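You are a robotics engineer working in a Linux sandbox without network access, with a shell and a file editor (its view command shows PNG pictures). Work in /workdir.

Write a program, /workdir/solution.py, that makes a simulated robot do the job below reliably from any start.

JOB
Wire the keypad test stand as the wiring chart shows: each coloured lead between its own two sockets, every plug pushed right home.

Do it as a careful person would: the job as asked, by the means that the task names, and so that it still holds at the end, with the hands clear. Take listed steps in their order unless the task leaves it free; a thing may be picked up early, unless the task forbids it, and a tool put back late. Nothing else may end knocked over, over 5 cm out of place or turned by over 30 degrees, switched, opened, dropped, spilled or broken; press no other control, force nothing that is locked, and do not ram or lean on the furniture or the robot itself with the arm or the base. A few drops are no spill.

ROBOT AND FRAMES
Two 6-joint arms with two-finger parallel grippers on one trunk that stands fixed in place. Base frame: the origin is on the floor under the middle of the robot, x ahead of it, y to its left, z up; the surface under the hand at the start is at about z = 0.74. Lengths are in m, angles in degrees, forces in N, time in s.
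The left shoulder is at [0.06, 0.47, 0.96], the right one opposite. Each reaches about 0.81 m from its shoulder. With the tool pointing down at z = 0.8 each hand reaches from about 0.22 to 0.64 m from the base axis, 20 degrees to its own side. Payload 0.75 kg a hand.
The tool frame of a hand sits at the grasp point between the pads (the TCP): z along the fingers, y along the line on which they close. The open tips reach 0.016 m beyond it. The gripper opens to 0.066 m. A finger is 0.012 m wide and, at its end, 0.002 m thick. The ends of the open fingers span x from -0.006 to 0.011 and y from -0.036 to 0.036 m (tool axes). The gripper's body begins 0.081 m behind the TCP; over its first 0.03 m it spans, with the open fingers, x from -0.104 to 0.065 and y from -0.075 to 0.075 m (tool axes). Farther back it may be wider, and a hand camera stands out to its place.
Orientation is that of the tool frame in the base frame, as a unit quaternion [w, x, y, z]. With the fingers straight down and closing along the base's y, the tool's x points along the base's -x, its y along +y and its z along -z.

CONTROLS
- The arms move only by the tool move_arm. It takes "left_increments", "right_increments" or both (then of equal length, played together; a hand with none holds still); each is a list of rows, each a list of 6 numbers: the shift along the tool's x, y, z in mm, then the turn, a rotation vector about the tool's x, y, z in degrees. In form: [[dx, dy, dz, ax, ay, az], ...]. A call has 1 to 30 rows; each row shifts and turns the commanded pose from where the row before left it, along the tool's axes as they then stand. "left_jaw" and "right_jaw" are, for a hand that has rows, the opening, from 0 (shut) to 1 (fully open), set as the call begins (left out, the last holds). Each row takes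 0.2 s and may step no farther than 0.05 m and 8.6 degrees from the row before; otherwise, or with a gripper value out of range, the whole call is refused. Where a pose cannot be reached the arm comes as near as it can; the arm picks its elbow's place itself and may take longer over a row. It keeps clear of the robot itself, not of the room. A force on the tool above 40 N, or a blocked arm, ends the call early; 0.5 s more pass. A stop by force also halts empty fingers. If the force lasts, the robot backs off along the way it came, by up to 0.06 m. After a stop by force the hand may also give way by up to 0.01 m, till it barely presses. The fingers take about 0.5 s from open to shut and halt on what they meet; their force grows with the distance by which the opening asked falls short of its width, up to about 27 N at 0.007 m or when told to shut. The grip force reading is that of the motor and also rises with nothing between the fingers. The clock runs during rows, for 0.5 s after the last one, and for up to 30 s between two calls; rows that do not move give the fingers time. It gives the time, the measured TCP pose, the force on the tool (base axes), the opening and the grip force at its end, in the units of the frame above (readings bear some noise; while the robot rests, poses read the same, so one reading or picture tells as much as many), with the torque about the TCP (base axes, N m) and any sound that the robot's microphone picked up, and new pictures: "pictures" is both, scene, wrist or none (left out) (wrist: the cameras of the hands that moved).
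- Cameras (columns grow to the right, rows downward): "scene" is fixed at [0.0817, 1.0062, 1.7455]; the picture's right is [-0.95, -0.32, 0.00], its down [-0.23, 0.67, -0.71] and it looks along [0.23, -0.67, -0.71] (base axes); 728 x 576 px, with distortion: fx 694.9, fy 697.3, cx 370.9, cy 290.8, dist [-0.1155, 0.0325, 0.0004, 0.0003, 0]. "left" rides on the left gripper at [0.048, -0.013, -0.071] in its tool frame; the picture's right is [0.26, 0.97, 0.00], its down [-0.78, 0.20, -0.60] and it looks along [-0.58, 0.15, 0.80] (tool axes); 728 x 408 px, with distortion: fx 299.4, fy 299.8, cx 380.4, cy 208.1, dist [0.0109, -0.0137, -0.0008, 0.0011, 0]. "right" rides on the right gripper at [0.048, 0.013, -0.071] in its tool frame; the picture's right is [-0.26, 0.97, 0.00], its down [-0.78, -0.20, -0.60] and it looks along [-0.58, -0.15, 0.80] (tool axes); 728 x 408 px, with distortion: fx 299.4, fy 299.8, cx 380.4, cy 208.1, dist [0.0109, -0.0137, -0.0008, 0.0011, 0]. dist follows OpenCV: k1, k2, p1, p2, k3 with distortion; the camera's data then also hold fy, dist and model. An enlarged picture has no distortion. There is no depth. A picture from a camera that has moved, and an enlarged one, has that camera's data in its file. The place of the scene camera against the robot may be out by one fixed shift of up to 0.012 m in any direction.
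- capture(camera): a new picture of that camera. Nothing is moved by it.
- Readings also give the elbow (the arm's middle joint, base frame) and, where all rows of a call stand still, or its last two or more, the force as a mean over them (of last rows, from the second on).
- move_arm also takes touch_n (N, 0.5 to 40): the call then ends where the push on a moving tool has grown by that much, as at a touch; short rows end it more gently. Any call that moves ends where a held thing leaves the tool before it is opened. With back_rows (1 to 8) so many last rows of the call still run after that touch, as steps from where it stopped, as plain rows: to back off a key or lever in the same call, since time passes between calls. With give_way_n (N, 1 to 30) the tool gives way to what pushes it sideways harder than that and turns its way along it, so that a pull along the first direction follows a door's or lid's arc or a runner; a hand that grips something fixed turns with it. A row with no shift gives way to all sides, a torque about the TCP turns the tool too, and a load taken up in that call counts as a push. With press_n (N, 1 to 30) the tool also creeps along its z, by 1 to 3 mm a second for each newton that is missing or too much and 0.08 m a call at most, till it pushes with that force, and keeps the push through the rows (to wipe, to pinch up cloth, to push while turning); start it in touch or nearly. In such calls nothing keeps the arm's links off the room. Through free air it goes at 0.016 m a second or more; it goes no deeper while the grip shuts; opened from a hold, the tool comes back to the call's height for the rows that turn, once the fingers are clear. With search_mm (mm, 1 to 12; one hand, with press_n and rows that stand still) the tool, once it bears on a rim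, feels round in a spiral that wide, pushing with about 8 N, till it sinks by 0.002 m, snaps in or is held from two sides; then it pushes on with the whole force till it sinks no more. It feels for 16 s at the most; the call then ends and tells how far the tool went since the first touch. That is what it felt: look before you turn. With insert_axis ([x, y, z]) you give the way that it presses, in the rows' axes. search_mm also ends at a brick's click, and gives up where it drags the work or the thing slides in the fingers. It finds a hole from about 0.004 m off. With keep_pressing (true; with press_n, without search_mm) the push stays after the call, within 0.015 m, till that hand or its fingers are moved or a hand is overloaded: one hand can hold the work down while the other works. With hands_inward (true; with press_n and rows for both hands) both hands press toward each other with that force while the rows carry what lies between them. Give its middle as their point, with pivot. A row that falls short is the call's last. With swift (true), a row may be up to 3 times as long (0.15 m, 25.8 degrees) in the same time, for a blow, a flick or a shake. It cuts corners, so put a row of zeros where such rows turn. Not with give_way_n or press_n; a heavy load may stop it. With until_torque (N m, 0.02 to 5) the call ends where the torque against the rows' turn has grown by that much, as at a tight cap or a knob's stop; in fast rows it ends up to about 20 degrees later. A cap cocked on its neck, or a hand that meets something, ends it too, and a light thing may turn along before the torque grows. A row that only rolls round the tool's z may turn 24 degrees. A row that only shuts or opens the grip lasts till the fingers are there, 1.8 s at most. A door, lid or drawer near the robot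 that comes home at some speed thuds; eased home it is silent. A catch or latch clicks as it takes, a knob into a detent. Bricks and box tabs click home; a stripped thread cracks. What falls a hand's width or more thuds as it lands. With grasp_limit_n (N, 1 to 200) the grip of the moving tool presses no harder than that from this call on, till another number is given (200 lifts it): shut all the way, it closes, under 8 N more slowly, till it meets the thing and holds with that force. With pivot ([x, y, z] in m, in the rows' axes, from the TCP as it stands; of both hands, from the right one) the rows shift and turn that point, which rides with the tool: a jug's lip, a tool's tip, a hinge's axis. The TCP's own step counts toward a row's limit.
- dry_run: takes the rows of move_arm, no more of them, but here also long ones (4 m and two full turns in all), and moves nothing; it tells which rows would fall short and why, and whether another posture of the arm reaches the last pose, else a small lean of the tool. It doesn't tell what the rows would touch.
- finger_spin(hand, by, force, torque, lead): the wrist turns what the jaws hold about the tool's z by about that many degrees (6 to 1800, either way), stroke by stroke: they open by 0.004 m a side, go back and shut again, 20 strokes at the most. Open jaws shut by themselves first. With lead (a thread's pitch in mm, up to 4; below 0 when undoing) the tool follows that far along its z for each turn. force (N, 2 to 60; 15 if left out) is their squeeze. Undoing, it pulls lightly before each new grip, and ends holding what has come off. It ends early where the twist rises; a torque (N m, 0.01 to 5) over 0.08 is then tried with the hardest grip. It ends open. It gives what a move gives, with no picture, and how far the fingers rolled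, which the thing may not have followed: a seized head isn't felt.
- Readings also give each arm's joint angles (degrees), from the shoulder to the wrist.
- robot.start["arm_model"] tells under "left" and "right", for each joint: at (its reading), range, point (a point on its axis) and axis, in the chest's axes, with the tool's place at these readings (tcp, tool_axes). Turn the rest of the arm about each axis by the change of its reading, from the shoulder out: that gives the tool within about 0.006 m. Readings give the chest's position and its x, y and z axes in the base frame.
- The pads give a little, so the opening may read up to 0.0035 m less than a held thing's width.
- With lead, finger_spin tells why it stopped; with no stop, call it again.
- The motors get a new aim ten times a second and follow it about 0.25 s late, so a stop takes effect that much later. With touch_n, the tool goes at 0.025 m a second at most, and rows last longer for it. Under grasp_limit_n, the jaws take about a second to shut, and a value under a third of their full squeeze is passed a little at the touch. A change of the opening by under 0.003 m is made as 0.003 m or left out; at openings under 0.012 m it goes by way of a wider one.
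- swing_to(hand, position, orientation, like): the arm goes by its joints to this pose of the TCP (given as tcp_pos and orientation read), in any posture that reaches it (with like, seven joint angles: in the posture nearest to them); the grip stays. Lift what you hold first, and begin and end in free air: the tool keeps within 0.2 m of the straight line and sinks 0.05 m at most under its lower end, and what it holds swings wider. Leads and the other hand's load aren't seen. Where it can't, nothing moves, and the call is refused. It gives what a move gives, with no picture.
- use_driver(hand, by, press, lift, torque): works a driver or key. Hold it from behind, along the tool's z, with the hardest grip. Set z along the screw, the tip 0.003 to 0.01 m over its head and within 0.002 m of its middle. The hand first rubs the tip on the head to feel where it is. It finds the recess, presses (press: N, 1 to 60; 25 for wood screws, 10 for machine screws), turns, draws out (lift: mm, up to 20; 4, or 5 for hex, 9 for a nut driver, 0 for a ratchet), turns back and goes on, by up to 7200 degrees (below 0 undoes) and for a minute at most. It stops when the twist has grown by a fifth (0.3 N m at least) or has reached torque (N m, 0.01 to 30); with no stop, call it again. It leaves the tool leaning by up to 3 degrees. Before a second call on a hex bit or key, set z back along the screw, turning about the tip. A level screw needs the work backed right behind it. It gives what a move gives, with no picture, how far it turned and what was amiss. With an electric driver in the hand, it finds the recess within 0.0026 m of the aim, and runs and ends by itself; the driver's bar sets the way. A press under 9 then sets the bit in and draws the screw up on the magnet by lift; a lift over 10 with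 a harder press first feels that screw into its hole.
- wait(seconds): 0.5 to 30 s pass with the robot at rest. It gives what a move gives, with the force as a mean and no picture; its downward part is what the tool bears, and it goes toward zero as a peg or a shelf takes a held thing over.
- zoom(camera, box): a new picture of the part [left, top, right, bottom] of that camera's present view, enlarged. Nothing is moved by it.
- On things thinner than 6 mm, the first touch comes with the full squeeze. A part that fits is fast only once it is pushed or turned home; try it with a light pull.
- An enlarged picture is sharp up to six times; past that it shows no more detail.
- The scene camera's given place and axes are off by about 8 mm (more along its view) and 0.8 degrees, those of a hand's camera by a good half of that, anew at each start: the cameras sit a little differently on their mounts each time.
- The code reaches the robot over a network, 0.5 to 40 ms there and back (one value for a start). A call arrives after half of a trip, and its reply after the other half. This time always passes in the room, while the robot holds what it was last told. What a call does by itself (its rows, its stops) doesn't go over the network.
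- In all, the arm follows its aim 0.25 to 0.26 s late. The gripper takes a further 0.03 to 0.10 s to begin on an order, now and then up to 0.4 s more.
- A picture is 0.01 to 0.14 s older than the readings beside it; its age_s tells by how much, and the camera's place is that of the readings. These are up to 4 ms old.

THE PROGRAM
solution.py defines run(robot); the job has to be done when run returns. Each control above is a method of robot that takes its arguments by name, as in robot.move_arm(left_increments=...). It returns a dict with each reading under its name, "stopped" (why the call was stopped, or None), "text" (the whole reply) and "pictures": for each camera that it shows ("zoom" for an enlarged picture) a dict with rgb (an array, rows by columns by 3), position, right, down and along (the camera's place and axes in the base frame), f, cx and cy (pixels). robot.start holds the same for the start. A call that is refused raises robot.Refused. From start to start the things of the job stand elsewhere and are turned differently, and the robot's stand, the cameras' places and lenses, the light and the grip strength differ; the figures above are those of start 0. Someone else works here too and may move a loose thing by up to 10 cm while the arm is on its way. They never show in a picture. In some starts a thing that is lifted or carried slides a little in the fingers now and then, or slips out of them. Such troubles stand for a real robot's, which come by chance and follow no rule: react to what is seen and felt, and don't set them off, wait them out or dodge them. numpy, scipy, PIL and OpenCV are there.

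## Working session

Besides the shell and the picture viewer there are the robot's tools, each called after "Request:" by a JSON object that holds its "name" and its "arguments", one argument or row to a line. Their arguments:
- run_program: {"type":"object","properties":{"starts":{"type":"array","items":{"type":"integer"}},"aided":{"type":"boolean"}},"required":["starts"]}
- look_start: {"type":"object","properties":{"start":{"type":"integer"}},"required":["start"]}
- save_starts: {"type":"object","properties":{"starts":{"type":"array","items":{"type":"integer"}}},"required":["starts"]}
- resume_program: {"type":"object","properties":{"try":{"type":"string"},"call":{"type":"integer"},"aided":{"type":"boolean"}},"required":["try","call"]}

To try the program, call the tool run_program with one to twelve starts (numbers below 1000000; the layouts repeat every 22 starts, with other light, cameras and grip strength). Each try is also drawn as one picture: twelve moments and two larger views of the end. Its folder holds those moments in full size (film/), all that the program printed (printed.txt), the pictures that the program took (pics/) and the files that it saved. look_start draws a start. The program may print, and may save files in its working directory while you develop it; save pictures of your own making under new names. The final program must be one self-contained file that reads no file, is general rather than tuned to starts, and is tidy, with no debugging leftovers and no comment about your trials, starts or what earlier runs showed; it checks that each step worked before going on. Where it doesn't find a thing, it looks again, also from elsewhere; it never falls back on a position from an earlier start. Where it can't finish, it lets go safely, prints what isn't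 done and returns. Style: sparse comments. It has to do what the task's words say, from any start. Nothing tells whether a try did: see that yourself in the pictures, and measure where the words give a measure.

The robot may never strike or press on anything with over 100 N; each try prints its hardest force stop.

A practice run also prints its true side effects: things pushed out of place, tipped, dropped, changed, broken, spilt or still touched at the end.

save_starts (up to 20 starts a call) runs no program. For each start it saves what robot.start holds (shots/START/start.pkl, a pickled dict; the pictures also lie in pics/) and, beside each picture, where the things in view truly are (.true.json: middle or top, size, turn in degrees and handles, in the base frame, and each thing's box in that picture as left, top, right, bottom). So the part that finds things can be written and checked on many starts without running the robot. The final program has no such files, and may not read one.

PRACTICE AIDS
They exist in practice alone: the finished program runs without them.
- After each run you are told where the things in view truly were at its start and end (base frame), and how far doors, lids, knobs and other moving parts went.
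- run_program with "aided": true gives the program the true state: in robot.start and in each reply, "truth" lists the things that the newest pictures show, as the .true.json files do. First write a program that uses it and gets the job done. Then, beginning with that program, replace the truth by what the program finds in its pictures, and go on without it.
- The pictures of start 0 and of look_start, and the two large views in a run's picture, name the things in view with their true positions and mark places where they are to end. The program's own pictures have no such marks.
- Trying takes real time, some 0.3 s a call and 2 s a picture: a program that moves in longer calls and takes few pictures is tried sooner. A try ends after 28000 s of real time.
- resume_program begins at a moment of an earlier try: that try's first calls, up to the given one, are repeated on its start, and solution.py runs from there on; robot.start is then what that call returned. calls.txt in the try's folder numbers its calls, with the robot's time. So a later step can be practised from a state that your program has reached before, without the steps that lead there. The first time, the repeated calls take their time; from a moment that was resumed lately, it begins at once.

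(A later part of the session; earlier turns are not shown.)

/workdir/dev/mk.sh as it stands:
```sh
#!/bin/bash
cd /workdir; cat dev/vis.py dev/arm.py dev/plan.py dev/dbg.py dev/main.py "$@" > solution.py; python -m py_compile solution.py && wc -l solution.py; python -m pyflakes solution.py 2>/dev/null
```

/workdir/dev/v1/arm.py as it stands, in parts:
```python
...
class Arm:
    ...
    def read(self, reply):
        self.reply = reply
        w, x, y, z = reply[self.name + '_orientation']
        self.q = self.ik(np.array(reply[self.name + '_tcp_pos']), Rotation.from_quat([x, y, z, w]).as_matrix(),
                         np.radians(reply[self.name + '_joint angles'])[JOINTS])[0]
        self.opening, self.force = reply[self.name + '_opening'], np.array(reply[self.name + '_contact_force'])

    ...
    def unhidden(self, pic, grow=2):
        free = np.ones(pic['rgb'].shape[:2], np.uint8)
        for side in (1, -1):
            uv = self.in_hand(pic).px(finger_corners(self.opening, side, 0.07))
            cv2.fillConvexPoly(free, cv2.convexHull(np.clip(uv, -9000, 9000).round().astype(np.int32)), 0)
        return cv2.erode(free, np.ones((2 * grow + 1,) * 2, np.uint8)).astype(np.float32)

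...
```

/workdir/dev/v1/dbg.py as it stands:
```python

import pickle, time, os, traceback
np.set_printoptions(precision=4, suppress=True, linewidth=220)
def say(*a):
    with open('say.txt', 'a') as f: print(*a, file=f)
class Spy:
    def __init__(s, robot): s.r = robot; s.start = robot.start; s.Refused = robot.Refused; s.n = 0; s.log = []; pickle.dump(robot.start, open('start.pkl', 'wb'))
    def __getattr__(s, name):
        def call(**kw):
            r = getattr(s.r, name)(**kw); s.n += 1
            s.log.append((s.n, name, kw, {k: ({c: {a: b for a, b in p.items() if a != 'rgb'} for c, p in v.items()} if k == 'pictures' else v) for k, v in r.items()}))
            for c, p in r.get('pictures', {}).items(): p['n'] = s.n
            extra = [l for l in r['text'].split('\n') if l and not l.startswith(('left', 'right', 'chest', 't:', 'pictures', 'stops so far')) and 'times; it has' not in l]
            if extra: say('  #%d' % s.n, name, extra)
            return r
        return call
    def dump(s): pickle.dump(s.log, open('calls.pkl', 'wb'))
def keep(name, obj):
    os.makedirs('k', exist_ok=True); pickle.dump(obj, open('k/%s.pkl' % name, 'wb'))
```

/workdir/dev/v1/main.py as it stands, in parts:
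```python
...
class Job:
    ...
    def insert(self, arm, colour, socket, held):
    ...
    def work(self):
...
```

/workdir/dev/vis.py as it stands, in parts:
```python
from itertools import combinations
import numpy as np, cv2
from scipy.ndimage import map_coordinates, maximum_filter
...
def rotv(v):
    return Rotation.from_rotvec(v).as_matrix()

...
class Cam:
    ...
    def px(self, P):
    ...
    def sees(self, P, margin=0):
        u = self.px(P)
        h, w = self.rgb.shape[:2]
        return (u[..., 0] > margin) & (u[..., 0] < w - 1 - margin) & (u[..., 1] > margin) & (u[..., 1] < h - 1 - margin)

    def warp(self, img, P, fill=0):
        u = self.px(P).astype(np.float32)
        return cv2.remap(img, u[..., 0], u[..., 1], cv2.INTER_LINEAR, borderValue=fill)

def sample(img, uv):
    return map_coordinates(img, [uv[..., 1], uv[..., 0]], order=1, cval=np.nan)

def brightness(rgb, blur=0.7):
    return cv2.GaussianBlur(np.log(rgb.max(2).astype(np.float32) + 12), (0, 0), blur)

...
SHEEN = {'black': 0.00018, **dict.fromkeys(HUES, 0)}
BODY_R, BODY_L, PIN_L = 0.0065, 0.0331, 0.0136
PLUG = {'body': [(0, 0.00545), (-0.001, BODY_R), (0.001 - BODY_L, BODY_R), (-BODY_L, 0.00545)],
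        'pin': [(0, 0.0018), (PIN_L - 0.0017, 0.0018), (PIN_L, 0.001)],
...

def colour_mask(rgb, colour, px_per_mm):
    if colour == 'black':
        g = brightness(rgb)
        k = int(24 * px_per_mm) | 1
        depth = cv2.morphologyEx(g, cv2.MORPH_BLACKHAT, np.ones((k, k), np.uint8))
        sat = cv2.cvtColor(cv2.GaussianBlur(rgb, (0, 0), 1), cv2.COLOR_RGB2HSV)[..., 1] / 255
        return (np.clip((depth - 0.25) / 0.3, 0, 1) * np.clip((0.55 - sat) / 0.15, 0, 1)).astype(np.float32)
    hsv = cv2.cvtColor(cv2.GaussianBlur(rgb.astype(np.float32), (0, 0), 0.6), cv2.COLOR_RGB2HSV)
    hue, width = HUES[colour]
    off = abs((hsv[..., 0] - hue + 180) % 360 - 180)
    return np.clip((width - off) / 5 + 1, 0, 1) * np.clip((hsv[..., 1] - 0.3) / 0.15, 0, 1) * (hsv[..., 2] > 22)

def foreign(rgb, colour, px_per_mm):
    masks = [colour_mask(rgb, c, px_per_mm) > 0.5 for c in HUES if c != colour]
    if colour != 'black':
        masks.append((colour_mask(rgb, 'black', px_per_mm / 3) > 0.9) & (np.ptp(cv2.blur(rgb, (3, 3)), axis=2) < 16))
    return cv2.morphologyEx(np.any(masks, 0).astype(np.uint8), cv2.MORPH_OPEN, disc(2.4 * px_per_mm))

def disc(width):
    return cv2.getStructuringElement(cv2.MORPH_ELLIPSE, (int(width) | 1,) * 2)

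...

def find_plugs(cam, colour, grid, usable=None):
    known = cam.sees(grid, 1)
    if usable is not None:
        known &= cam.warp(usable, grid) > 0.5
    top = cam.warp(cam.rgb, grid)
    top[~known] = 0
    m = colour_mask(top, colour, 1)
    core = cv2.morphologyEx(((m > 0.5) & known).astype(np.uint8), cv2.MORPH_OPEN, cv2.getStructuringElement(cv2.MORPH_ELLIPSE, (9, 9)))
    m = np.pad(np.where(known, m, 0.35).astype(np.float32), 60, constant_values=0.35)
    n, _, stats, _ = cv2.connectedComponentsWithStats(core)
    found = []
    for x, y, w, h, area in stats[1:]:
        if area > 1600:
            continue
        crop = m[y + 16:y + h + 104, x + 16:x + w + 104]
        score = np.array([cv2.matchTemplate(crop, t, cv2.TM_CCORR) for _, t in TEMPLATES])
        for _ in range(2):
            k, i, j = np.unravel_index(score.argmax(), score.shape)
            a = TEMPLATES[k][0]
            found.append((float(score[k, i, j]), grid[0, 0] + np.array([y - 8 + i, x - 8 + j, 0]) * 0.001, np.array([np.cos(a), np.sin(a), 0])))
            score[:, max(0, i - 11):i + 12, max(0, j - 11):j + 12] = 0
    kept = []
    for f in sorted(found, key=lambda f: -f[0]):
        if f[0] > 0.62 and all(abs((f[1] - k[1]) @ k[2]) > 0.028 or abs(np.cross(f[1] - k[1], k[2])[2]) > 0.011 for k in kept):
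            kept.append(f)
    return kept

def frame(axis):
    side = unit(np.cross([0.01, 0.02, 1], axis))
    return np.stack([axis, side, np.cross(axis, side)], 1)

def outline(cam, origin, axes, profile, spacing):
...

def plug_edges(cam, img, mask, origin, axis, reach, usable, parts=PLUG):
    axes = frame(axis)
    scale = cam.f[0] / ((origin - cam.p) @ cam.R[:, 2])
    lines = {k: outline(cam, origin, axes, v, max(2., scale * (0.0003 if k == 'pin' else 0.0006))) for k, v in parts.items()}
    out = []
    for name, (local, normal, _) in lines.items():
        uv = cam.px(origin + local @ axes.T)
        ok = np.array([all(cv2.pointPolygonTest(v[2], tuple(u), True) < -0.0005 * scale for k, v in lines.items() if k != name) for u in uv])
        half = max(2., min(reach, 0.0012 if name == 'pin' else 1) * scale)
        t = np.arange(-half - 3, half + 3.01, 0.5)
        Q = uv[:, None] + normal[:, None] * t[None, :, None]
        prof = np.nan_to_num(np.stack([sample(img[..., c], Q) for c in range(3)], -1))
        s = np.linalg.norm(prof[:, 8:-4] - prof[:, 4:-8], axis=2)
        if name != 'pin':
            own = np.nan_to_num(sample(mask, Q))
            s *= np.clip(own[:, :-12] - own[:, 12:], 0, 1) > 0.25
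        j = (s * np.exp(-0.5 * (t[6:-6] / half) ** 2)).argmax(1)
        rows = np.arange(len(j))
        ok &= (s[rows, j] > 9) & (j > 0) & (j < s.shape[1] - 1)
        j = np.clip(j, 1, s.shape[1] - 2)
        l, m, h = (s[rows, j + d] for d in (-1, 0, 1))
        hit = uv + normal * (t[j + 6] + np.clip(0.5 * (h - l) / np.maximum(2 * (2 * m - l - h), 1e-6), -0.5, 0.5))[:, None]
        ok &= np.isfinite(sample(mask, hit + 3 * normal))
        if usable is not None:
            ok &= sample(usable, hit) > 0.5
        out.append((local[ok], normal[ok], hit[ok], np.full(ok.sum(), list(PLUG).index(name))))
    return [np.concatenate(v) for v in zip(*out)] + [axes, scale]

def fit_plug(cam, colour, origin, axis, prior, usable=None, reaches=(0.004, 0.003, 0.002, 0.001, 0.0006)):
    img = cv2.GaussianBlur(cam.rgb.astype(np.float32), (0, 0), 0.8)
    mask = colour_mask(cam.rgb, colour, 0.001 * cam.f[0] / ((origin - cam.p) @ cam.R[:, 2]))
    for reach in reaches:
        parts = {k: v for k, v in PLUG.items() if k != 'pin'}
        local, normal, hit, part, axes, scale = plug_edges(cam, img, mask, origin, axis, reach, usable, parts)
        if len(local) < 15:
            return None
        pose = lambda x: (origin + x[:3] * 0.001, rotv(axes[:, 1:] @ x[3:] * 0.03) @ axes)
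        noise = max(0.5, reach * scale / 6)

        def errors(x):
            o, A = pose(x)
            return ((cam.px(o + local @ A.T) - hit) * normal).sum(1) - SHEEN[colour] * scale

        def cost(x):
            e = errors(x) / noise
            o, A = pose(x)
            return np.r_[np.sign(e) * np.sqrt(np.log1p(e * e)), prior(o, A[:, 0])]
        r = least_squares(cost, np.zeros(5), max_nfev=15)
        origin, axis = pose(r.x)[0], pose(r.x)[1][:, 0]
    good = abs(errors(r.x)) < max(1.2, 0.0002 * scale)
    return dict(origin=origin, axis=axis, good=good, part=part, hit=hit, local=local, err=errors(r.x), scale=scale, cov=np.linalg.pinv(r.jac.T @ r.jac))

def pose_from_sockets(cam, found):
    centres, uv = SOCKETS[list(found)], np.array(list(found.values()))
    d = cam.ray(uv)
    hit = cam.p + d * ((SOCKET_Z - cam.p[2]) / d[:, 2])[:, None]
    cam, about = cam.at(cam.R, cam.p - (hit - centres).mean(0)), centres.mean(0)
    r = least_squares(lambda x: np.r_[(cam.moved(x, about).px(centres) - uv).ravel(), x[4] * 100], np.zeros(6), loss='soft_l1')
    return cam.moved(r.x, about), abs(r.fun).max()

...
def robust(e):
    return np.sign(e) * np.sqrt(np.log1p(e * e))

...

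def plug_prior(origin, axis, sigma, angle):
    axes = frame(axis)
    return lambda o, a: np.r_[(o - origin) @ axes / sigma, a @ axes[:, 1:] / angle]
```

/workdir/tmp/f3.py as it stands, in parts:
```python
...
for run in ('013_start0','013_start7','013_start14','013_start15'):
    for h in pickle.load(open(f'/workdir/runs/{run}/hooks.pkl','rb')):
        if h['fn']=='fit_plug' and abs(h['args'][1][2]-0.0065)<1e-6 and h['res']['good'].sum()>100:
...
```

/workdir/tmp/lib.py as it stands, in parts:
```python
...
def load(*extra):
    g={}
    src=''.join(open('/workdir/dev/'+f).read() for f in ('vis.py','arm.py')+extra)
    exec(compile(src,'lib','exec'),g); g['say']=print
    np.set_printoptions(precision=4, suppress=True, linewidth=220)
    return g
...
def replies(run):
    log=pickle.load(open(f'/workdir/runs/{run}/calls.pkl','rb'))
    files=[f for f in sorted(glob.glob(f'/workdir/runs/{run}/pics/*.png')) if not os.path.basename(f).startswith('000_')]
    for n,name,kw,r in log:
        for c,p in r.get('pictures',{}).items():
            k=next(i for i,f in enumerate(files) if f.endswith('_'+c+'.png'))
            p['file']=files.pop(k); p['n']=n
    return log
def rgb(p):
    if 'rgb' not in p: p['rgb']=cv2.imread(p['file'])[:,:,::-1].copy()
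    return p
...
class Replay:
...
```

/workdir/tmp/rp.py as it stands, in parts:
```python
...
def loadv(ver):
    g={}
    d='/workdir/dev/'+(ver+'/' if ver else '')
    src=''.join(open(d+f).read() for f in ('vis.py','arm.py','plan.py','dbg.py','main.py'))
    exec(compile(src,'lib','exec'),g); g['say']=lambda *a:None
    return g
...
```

View /workdir/tmp/o.png

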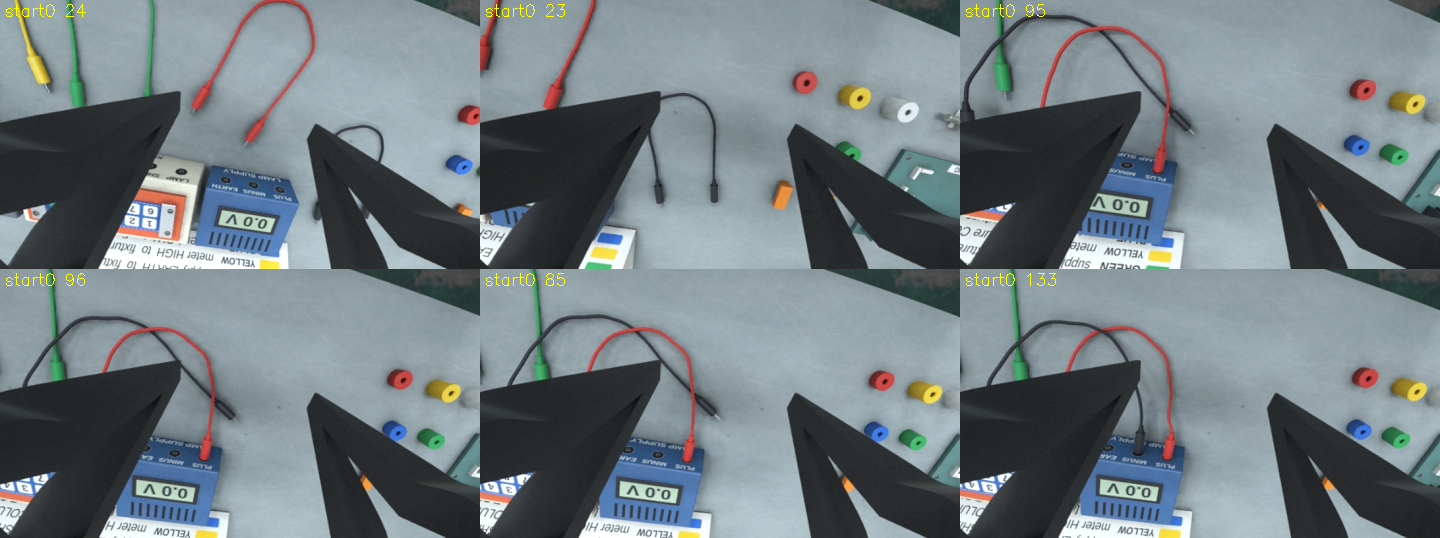

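```bash
cd /workdir; python - <<'E'
s=open('dev/vis.py').read()
a=s.index('def plug_edges('); b=s.index('def pose_from_sockets(')
s=s[:a]+'''def plug_edges(cam, img, mask, usable, origin, axes, reach):
    scale = cam.f[0] / ((origin - cam.p) @ cam.R[:, 2])
    parts = [outline(cam, origin, axes, profile, max(2., scale * 0.0006)) for profile in (BODY, SLEEVE)]
    local, normal = (np.vstack(v) for v in list(zip(*parts))[:2])
    uv = cam.px(origin + local @ axes.T)
    other = [parts[1][2]] * len(parts[0][0]) + [parts[0][2]] * len(parts[1][0])
    shown = np.array([cv2.pointPolygonTest(hull, tuple(u), True) < -0.0005 * scale for hull, u in zip(other, uv)]) & (sample(usable, uv) > 0.5)
    half = max(2., reach * scale)
    t = np.arange(-half - 3, half + 3.01, 0.5)
    Q = uv[:, None] + normal[:, None] * t[None, :, None]
    prof, own = np.nan_to_num(np.stack([sample(img[..., c], Q) for c in range(3)], -1)), np.nan_to_num(sample(mask, Q))
    s = np.linalg.norm(prof[:, 8:-4] - prof[:, 4:-8], axis=2) * (own[:, :-12] - own[:, 12:] > 0.25) * (sample(usable, Q[:, 6:-6]) > 0.5)
    j, rows = (s * np.exp(-0.5 * (t[6:-6] / half) ** 2)).argmax(1), np.arange(len(s))
    ok = shown & (s[rows, j] > 9) & (j > 0) & (j < s.shape[1] - 1)
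    j = np.clip(j, 1, s.shape[1] - 2)
    l, m, h = (s[rows, j + d] for d in (-1, 0, 1))
    hit = uv + normal * (t[j + 6] + np.clip(0.5 * (h - l) / np.maximum(2 * (2 * m - l - h), 1e-6), -0.5, 0.5))[:, None]
    return local[ok], normal[ok], hit[ok], scale, shown.sum()

def fit_outline(cam, img, mask, usable, colour, origin, axis, sigma):
    start, start_axes = origin, frame(axis)
    for reach in (0.004, 0.003, 0.002, 0.001, 0.0006):
        axes = frame(axis)
        local, normal, hit, scale, shown = plug_edges(cam, img, mask, usable, origin, axes, reach)
        if len(local) < 15:
            return Fit(0, 0, origin, axis)

        def pose(x):
            return origin + x[:3] * 0.001, rotv(axes[:, 1:] @ x[3:] * 0.03) @ axes

        def errors(o, A):
            return ((cam.px(o + local @ A.T) - hit) * normal).sum(1) - SHEEN[colour] * scale

        def cost(x):
            o, A = pose(x)
            return np.r_[robust(errors(o, A) / max(0.5, reach * scale / 6)), np.r_[(o - start) @ start_axes, A[:, 0] @ start_axes[:, 1:]] / sigma]
        o, A = pose(least_squares(cost, np.zeros(5), max_nfev=15).x)
        good = (abs(errors(o, A)) < max(1.2, 0.0002 * scale)).sum()
        origin, axis = o, A[:, 0]
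    return Fit(good, good / shown, origin, axis)

def fit_plug(cam, colour, guesses, sigma, usable):
    scale = 0.001 * cam.f[0] / ((guesses[0][0] - cam.p) @ cam.R[:, 2])
    img, mask = cv2.GaussianBlur(cam.rgb.astype(np.float32), (0, 0), 0.8), colour_mask(cam.rgb, colour, scale)
    usable = usable * (1 - cv2.dilate(foreign(cam.rgb, colour, scale), disc(7)))
    fits = []
    for origin, axis in guesses:
        fits.append(fit_outline(cam, img, mask, usable, colour, origin, axis, sigma))
        if fits[-1].count > 60 and fits[-1].share > 0.85:
            break
    return max(fits, key=lambda f: f.count)

'''+s[b:]
a=s.index("PLUG = {'body'"); b=s.index('def colour_mask')
s=s[:a]+'''BODY = [(0, 0.00545), (-0.001, BODY_R), (0.001 - BODY_L, BODY_R), (-BODY_L, 0.00545)]
SLEEVE = [(-BODY_L, 0.004), (-BODY_L - 0.01, 0.0028)]
Fit = namedtuple('Fit', 'count share origin axis')

'''+s[b:]
s=s.replace("from itertools import combinations\n","from collections import namedtuple\nfrom itertools import combinations\n")
s=s[:s.index('def plug_prior')]
s=s.replace('''    m = colour_mask(top, colour, 1)
    core = cv2.morphologyEx(((m > 0.5) & known).astype(np.uint8), cv2.MORPH_OPEN, cv2.getStructuringElement(cv2.MORPH_ELLIPSE, (9, 9)))
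''','''    m = colour_mask(top, colour, 1).astype(np.float32)
    crossed = cv2.dilate(foreign(top, colour, 1) * known, disc(3)) > 0
    m[crossed] = np.maximum(cv2.morphologyEx(m * ~crossed, cv2.MORPH_CLOSE, disc(17)), 0.3)[crossed]
    core = cv2.morphologyEx(((m > 0.5) & known).astype(np.uint8), cv2.MORPH_OPEN, disc(9))
''')
s=s.replace('''def find_plugs(cam, colour, grid, usable=None):
    known = cam.sees(grid, 1)
    if usable is not None:
        known &= cam.warp(usable, grid) > 0.5
''','''def find_plugs(cam, colour, grid, usable):
    known = cam.sees(grid, 1) & (cam.warp(usable, grid) > 0.5)
''')
open('dev/vis.py','w').write(s)
E
cat > tmp/cmp.py <<'E'
import sys; sys.path.insert(0,'/workdir/tmp')
from rp import *
new=load()
for run in sys.argv[1:]:
    g=loadv('v1'); r=Replay(run); r.dump=lambda:None
    of,op=g['find_plugs'],g['fit_plug']; seen=set()
    def fp(cam,col,grid,us):
        a=of(cam,col,grid,us); b=new['find_plugs'](cam,col,grid,us)
        f=lambda L:[(round(x[0],2),(x[1][:2]*1000).round().astype(int).tolist(),round(np.degrees(np.arctan2(x[2][1],x[2][0])))) for x in L if x[0]>0.72]
        A,B=f(a),f(b)
        if len(A)!=len(B) or any(abs(x[0]-y[0])>0.06 for x,y in zip(A,B)): print(run[4:],r.n,col,A,'->',B)
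        return a
    def ft(cam,col,o,a,prior,us):
        res=op(cam,col,o,a,prior,us)
        if r.n in seen: return res
        seen.add(r.n)
        if abs(o[2]-0.0065)<1e-6: f=new['fit_plug'](cam,col,[(o+a*k,a) for k in (0,0.007,-0.007)],np.array([0.004,0.004,0.003,0.1,0.012]),us)
        else: f=new['fit_plug'](cam,col,[(o+a*k,a) for k in (0,0.006,-0.006)],np.array([0.004,0.0007,0.003,0.025,0.12]),us)
        if f.share<0.75 or (col=='black' and r.n%2): print(run[4:],r.n,col,'fit',f.count,'%.2f'%f.share,(f.origin*1000).round(1),f.axis.round(3),'old',res and (res['good'].sum(),(res['origin']*1000).round(1),res['axis'].round(3)))
        return res
    g['find_plugs'],g['fit_plug']=fp,ft
    try: g['Job'](r).work()
    except Done: pass
E
python tmp/cmp.py 013_start0 013_start7 > tmp/a.txt & python tmp/cmp.py 013_start15 > tmp/b.txt; wait; cat tmp/a.txt tmp/b.txt | sed -E 's/np.int64//; s/array//g; s/ +/ /g' | cut -c1-190
```

```text
start0 65 black fit 138 0.76 [ 71. 328.2 7.6] [0.969 0.246 0.019] old ((141), ([ 73.2, 329.1, 5.1]), ([0.969, 0.235, 0.077]))
start0 84 black [] -> [(0.77, [-97, 213], 55)]
start0 85 black [(1.09, [-75, 247], 55)] -> [(1.06, [-75, 247], 55), (0.75, [-115, 25], -30)]
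start0 86 black [(0.96, [-85, 228], 50)] -> [(1.08, [-73, 250], 60), (0.81, [-93, 220], -130)]
start0 88 black fit 69 0.54 [-71.9 248.8 15.3] [ 0.541 0.841 -0.006] old ((36), ([-68.4, 252.6, 2.7]), ([0.568, 0.823, 0.009]))
start0 95 black [] -> [(0.87, [-68, 244], 50), (0.76, [-114, 26], -30)]
start0 96 black [(1.05, [-66, 252], 50)] -> [(1.05, [-67, 250], 50), (0.74, [-113, 28], -30)]
start0 97 black [(0.96, [-65, 250], 60)] -> [(1.03, [-65, 249], 55)]
start0 98 black fit 103 0.64 [-56.9 261.3 7.7] [0.556 0.831 0.01 ] old ((108), ([-56.3, 262.2, 6.2]), ([0.559, 0.826, 0.075]))
start0 105 black fit 114 0.92 [-9.7 -0.1 9.9] [-0.996 0.007 0.089] old ((109), ([-10.5, 0. , 10.8]), ([-0.998, 0.003, 0.059]))
start0 107 black fit 88 0.86 [-9.8 0. 10.2] [-0.996 0.012 0.094] old ((109), ([-10.6, 0. , 10.8]), ([-0.999, 0.002, 0.055]))
start0 113 black fit 109 0.89 [-9.7 -0.1 9.7] [-0.996 0.008 0.086] old ((110), ([-10.5, -0. , 10.7]), ([-0.999, 0.001, 0.05 ]))
start0 115 black fit 91 0.90 [-9.9 -0.1 10. ] [-0.997 0.006 0.076] old ((109), ([-10.6, 0. , 10.8]), ([-0.999, -0. , 0.049]))
start0 135 green fit 134 0.71 [-57.1 21.9 5.8] [ 0.999 0.041 -0.018] old ((132), ([-57.2, 21.9, 5.9]), ([ 0.999, 0.042, -0.023]))
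start7 131 black fit 94 0.80 [-13.6 0. 16.3] [-0.934 0.007 0.356] old ((98), ([-14.6, 0.1, 17.7]), ([-0.944, 0.003, 0.329]))
start7 133 black fit 101 0.85 [-13.8 0. 16.4] [-0.936 0.006 0.352] old ((101), ([-14.6, 0.1, 17.7]), ([-0.945, 0.003, 0.328]))
start7 146 black [(1.01, [-82, 243], 45), (0.72, [-169, 131], -125)] -> [(1.05, [-83, 242], 50), (0.78, [-152, 47], -65), (0.73, [-169, 131], -125)]
start7 147 black [(0.88, [-81, 242], 60)] -> [(1.03, [-84, 239], 55)]
start7 148 black fit 102 0.63 [-73.3 253. 4.2] [0.567 0.823 0.016] old ((103), ([-72.2, 254.4, 2.2]), ([0.564, 0.824, 0.056]))
start7 155 black fit 74 0.72 [-12.4 0.2 14.3] [-0.951 0.018 0.309] old ((79), ([-13.2, 0.3, 15.4]), ([-0.959, 0.017, 0.282]))
start7 157 black fit 72 0.70 [-12.4 0.2 14.2] [-0.952 0.019 0.307] old ((89), ([-13.2, 0.3, 15.4]), ([-0.96 , 0.015, 0.28 ]))
start7 173 black [(0.86, [-153, 98], 100)] -> [(0.83, [-150, 64], -90), (0.79, [-154, 104], 100)]
start7 174 black [] -> [(0.79, [-153, 111], -70)]
start15 91 black fit 81 0.75 [-10.9 -0.4 13.4] [-0.969 -0.018 0.248] old ((92), ([-11.9, -0.1, 14.8]), ([-0.974, -0.023, 0.225]))
start15 93 black fit 92 0.85 [-10.7 -0.3 13.1] [-0.966 -0.009 0.258] old ((94), ([-11.8, -0. , 14.7]), ([-0.973, -0.018, 0.23 ]))
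start15 104 black [(1.08, [-94, 219], -140)] -> [(0.98, [-96, 217], -140)]
start15 108 black [(1.06, [-93, 220], -140)] -> [(0.98, [-96, 217], -140)]
start15 109 black fit 28 0.25 [-99.4 211.8 7.1] [-0.694 -0.72 0.004] old ((32), ([-103.2, 208.3, 7.1]), ([-0.707, -0.704, -0.068]))
start15 116 black [(0.88, [-86, 237], 55)] -> [(1.11, [-87, 235], 55), (0.81, [-157, 46], -65)]
start15 117 black [(0.88, [-86, 237], 55)] -> [(1.1, [-86, 237], 55), (0.79, [-158, 48], 135)]
start15 119 black [(1.12, [-90, 222], 50)] -> [(1.02, [-84, 232], 55), (0.77, [-104, 207], -140)]
start15 120 black fit 77 0.51 [-81.8 234. 17.3] [ 0.557 0.831 -0.018] old ((48), ([-82.1, 233.7, 14. ]), ([ 0.554, 0.826, -0.106]))
start15 130 black fit 16 0.25 [-26.8 -0.3 14.2] [-0.999 -0.009 0.048] old ((19), ([-15.2, -2. , 20.9]), ([-0.928, -0.008, 0.372]))
start15 132 black fit 15 0.23 [-26.3 0.2 15.6] [-0.993 0.01 0.121] old ((21), ([-16. , -1.9, 21.6]), ([-0.934, -0.015, 0.357]))
start15 143 black fit 15 0.26 [-22.7 0. 9.8] [-0.989 0.03 0.145] old ((8), ([-15. , -0.5, 19.8]), ([-0.958, 0.079, 0.275]))
start15 156 black [(0.84, [-47, 197], 180)] -> [(0.84, [-47, 197], 180), (0.81, [-157, 42], -65)]
start15 157 black [(0.98, [-46, 196], 20)] -> [(0.98, [-46, 196], 20), (0.77, [-158, 43], -65)]
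start15 159 black fit 109 0.61 [-30.3 197.5 3.7] [ 0.936 0.351 -0.01 ] old ((134), ([-30. , 198. , -0.6]), ([ 0.923, 0.358, -0.141]))
```

```bash
cd /workdir; python - <<'E'
s=open('dev/vis.py').read()
s=s.replace('''    img, mask = cv2.GaussianBlur(cam.rgb.astype(np.float32), (0, 0), 0.8), colour_mask(cam.rgb, colour, scale)
''','''    img = cv2.GaussianBlur(cam.rgb.astype(np.float32), (0, 0), 0.8)
    mask = -2.5 * brightness(cam.rgb) if colour == 'black' else colour_mask(cam.rgb, colour, scale)
''')
open('dev/vis.py','w').write(s)
E
cat > tmp/f4.py <<'E'
import sys; sys.path.insert(0,'/workdir/tmp')
from lib import *
g=load(); Cam=g['Cam']; ims=[]
for run,ns in (('013_start0',(88,98,107)),('013_start7',(148,155)),('013_start15',(109,120,159,84))):
    log=replies(run); arm=g['Arm'](Replay(run),'left',np.zeros(4)); done=set()
    for h in pickle.load(open(f'/workdir/runs/{run}/hooks.pkl','rb')):
        if h['fn']=='fit_plug' and h['n'] in ns and h['n'] not in done:
            done.add(h['n']); col,o,a=h['args'][:3]; cam=Cam(rgb(h['pic']),h['R'],h['p'])
            _,arm.q,arm.opening,arm.mount_R,arm.mount_p,_=h['arms'][0]; us=arm.unhidden(cam.pic)
            if abs(o[2]-0.0065)<1e-6:
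                gs=[(o+a*k,a) for k in (0,0.007,-0.007)]+[(o-a*(0.033+k),-a) for k in (0,0.007,-0.007,-0.014)]
                f=g['fit_plug'](cam,col,gs,np.array([0.004,0.004,0.002,0.1,0.012]),us)
            else: f=g['fit_plug'](cam,col,[(o+a*k,a) for k in (0,0.006,-0.006)],np.array([0.004,0.0007,0.003,0.025,0.12]),us)
            tr=[(t['centre'],t['yaw'],t['tilt']) for t in log[h['n']-2][3].get('truth',[]) if t['name']=='black plug']
            print(run[4:],h['n'],f.count,'%.2f'%f.share,(f.origin*1000).round(1),f.axis.round(3),tr)
            im=np.clip(cam.rgb*1.4,0,255).astype(np.uint8)
            for pr in (g['BODY'],g['SLEEVE']):
                for u in cam.px(f.origin+g['outline'](cam,f.origin,g['frame'](f.axis),pr,6)[0]@g['frame'](f.axis).T): cv2.circle(im,tuple(int(v) for v in u),1,(0,255,0),-1)
            u=int(np.clip(cam.px(f.origin-f.axis*0.02)[0],140,728-140)); ims.append(im[:,u-140:u+140])
while len(ims)%5: ims.append(ims[0]*0)
cv2.imwrite('/workdir/tmp/o.png',np.vstack([np.hstack(ims[i:i+5]) for i in range(0,len(ims),5)])[:,:,::-1])
E
python tmp/f4.py
```

```text
start0 88 60 0.49 [-65.9 259.5   5.2] [0.557 0.83  0.008] [([0.429, 0.332, 0.746], -35.0, 90), ([0.49, 0.085, 0.776], -91.0, 89)]
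start0 98 149 0.93 [-56.8 261.5   7.5] [0.555 0.831 0.024] [([0.437, 0.335, 0.746], -34.0, 90), ([0.49, 0.085, 0.776], -91.0, 90)]
start0 107 88 0.86 [-9.8  0.1 10.2] [-0.995  0.012  0.094] [([0.469, 0.277, 0.775], -90.0, 88), ([0.49, 0.085, 0.776], -90.0, 90)]
start7 148 152 0.93 [-73.5 252.9   4.3] [0.566 0.824 0.017] [([0.422, 0.325, 0.746], -34.0, 90), ([0.49, 0.085, 0.776], -90.0, 89)]
start7 155 76 0.75 [-12.5   0.3  14.3] [-0.952  0.021  0.306] [([0.456, 0.275, 0.781], -88.0, 90), ([0.49, 0.085, 0.776], -90.0, 90)]
start15 84 174 0.95 [ 59.5 324.    3.7] [0.962 0.267 0.052] [([0.575, 0.54, 0.746], -74.0, 90), ([0.6, 0.453, 0.746], -74.0, 90)]
start15 109 78 0.53 [-74.1 243.4   2.7] [0.605 0.796 0.001] [([0.474, 0.369, 0.746], -37.0, 90), ([0.54, 0.135, 0.777], -90.0, 89)]
start15 120 135 0.92 [-75.3 245.9   4.2] [0.578 0.815 0.038] [([0.47, 0.367, 0.746], -35.0, 90), ([0.54, 0.135, 0.776], -90.0, 90)]
start15 159 110 0.62 [-32.3 196.8   3. ] [ 0.938  0.345 -0.019] [([0.507, 0.325, 0.749], -62.0, 76), ([0.54, 0.135, 0.776], -90.0, 90)]
```

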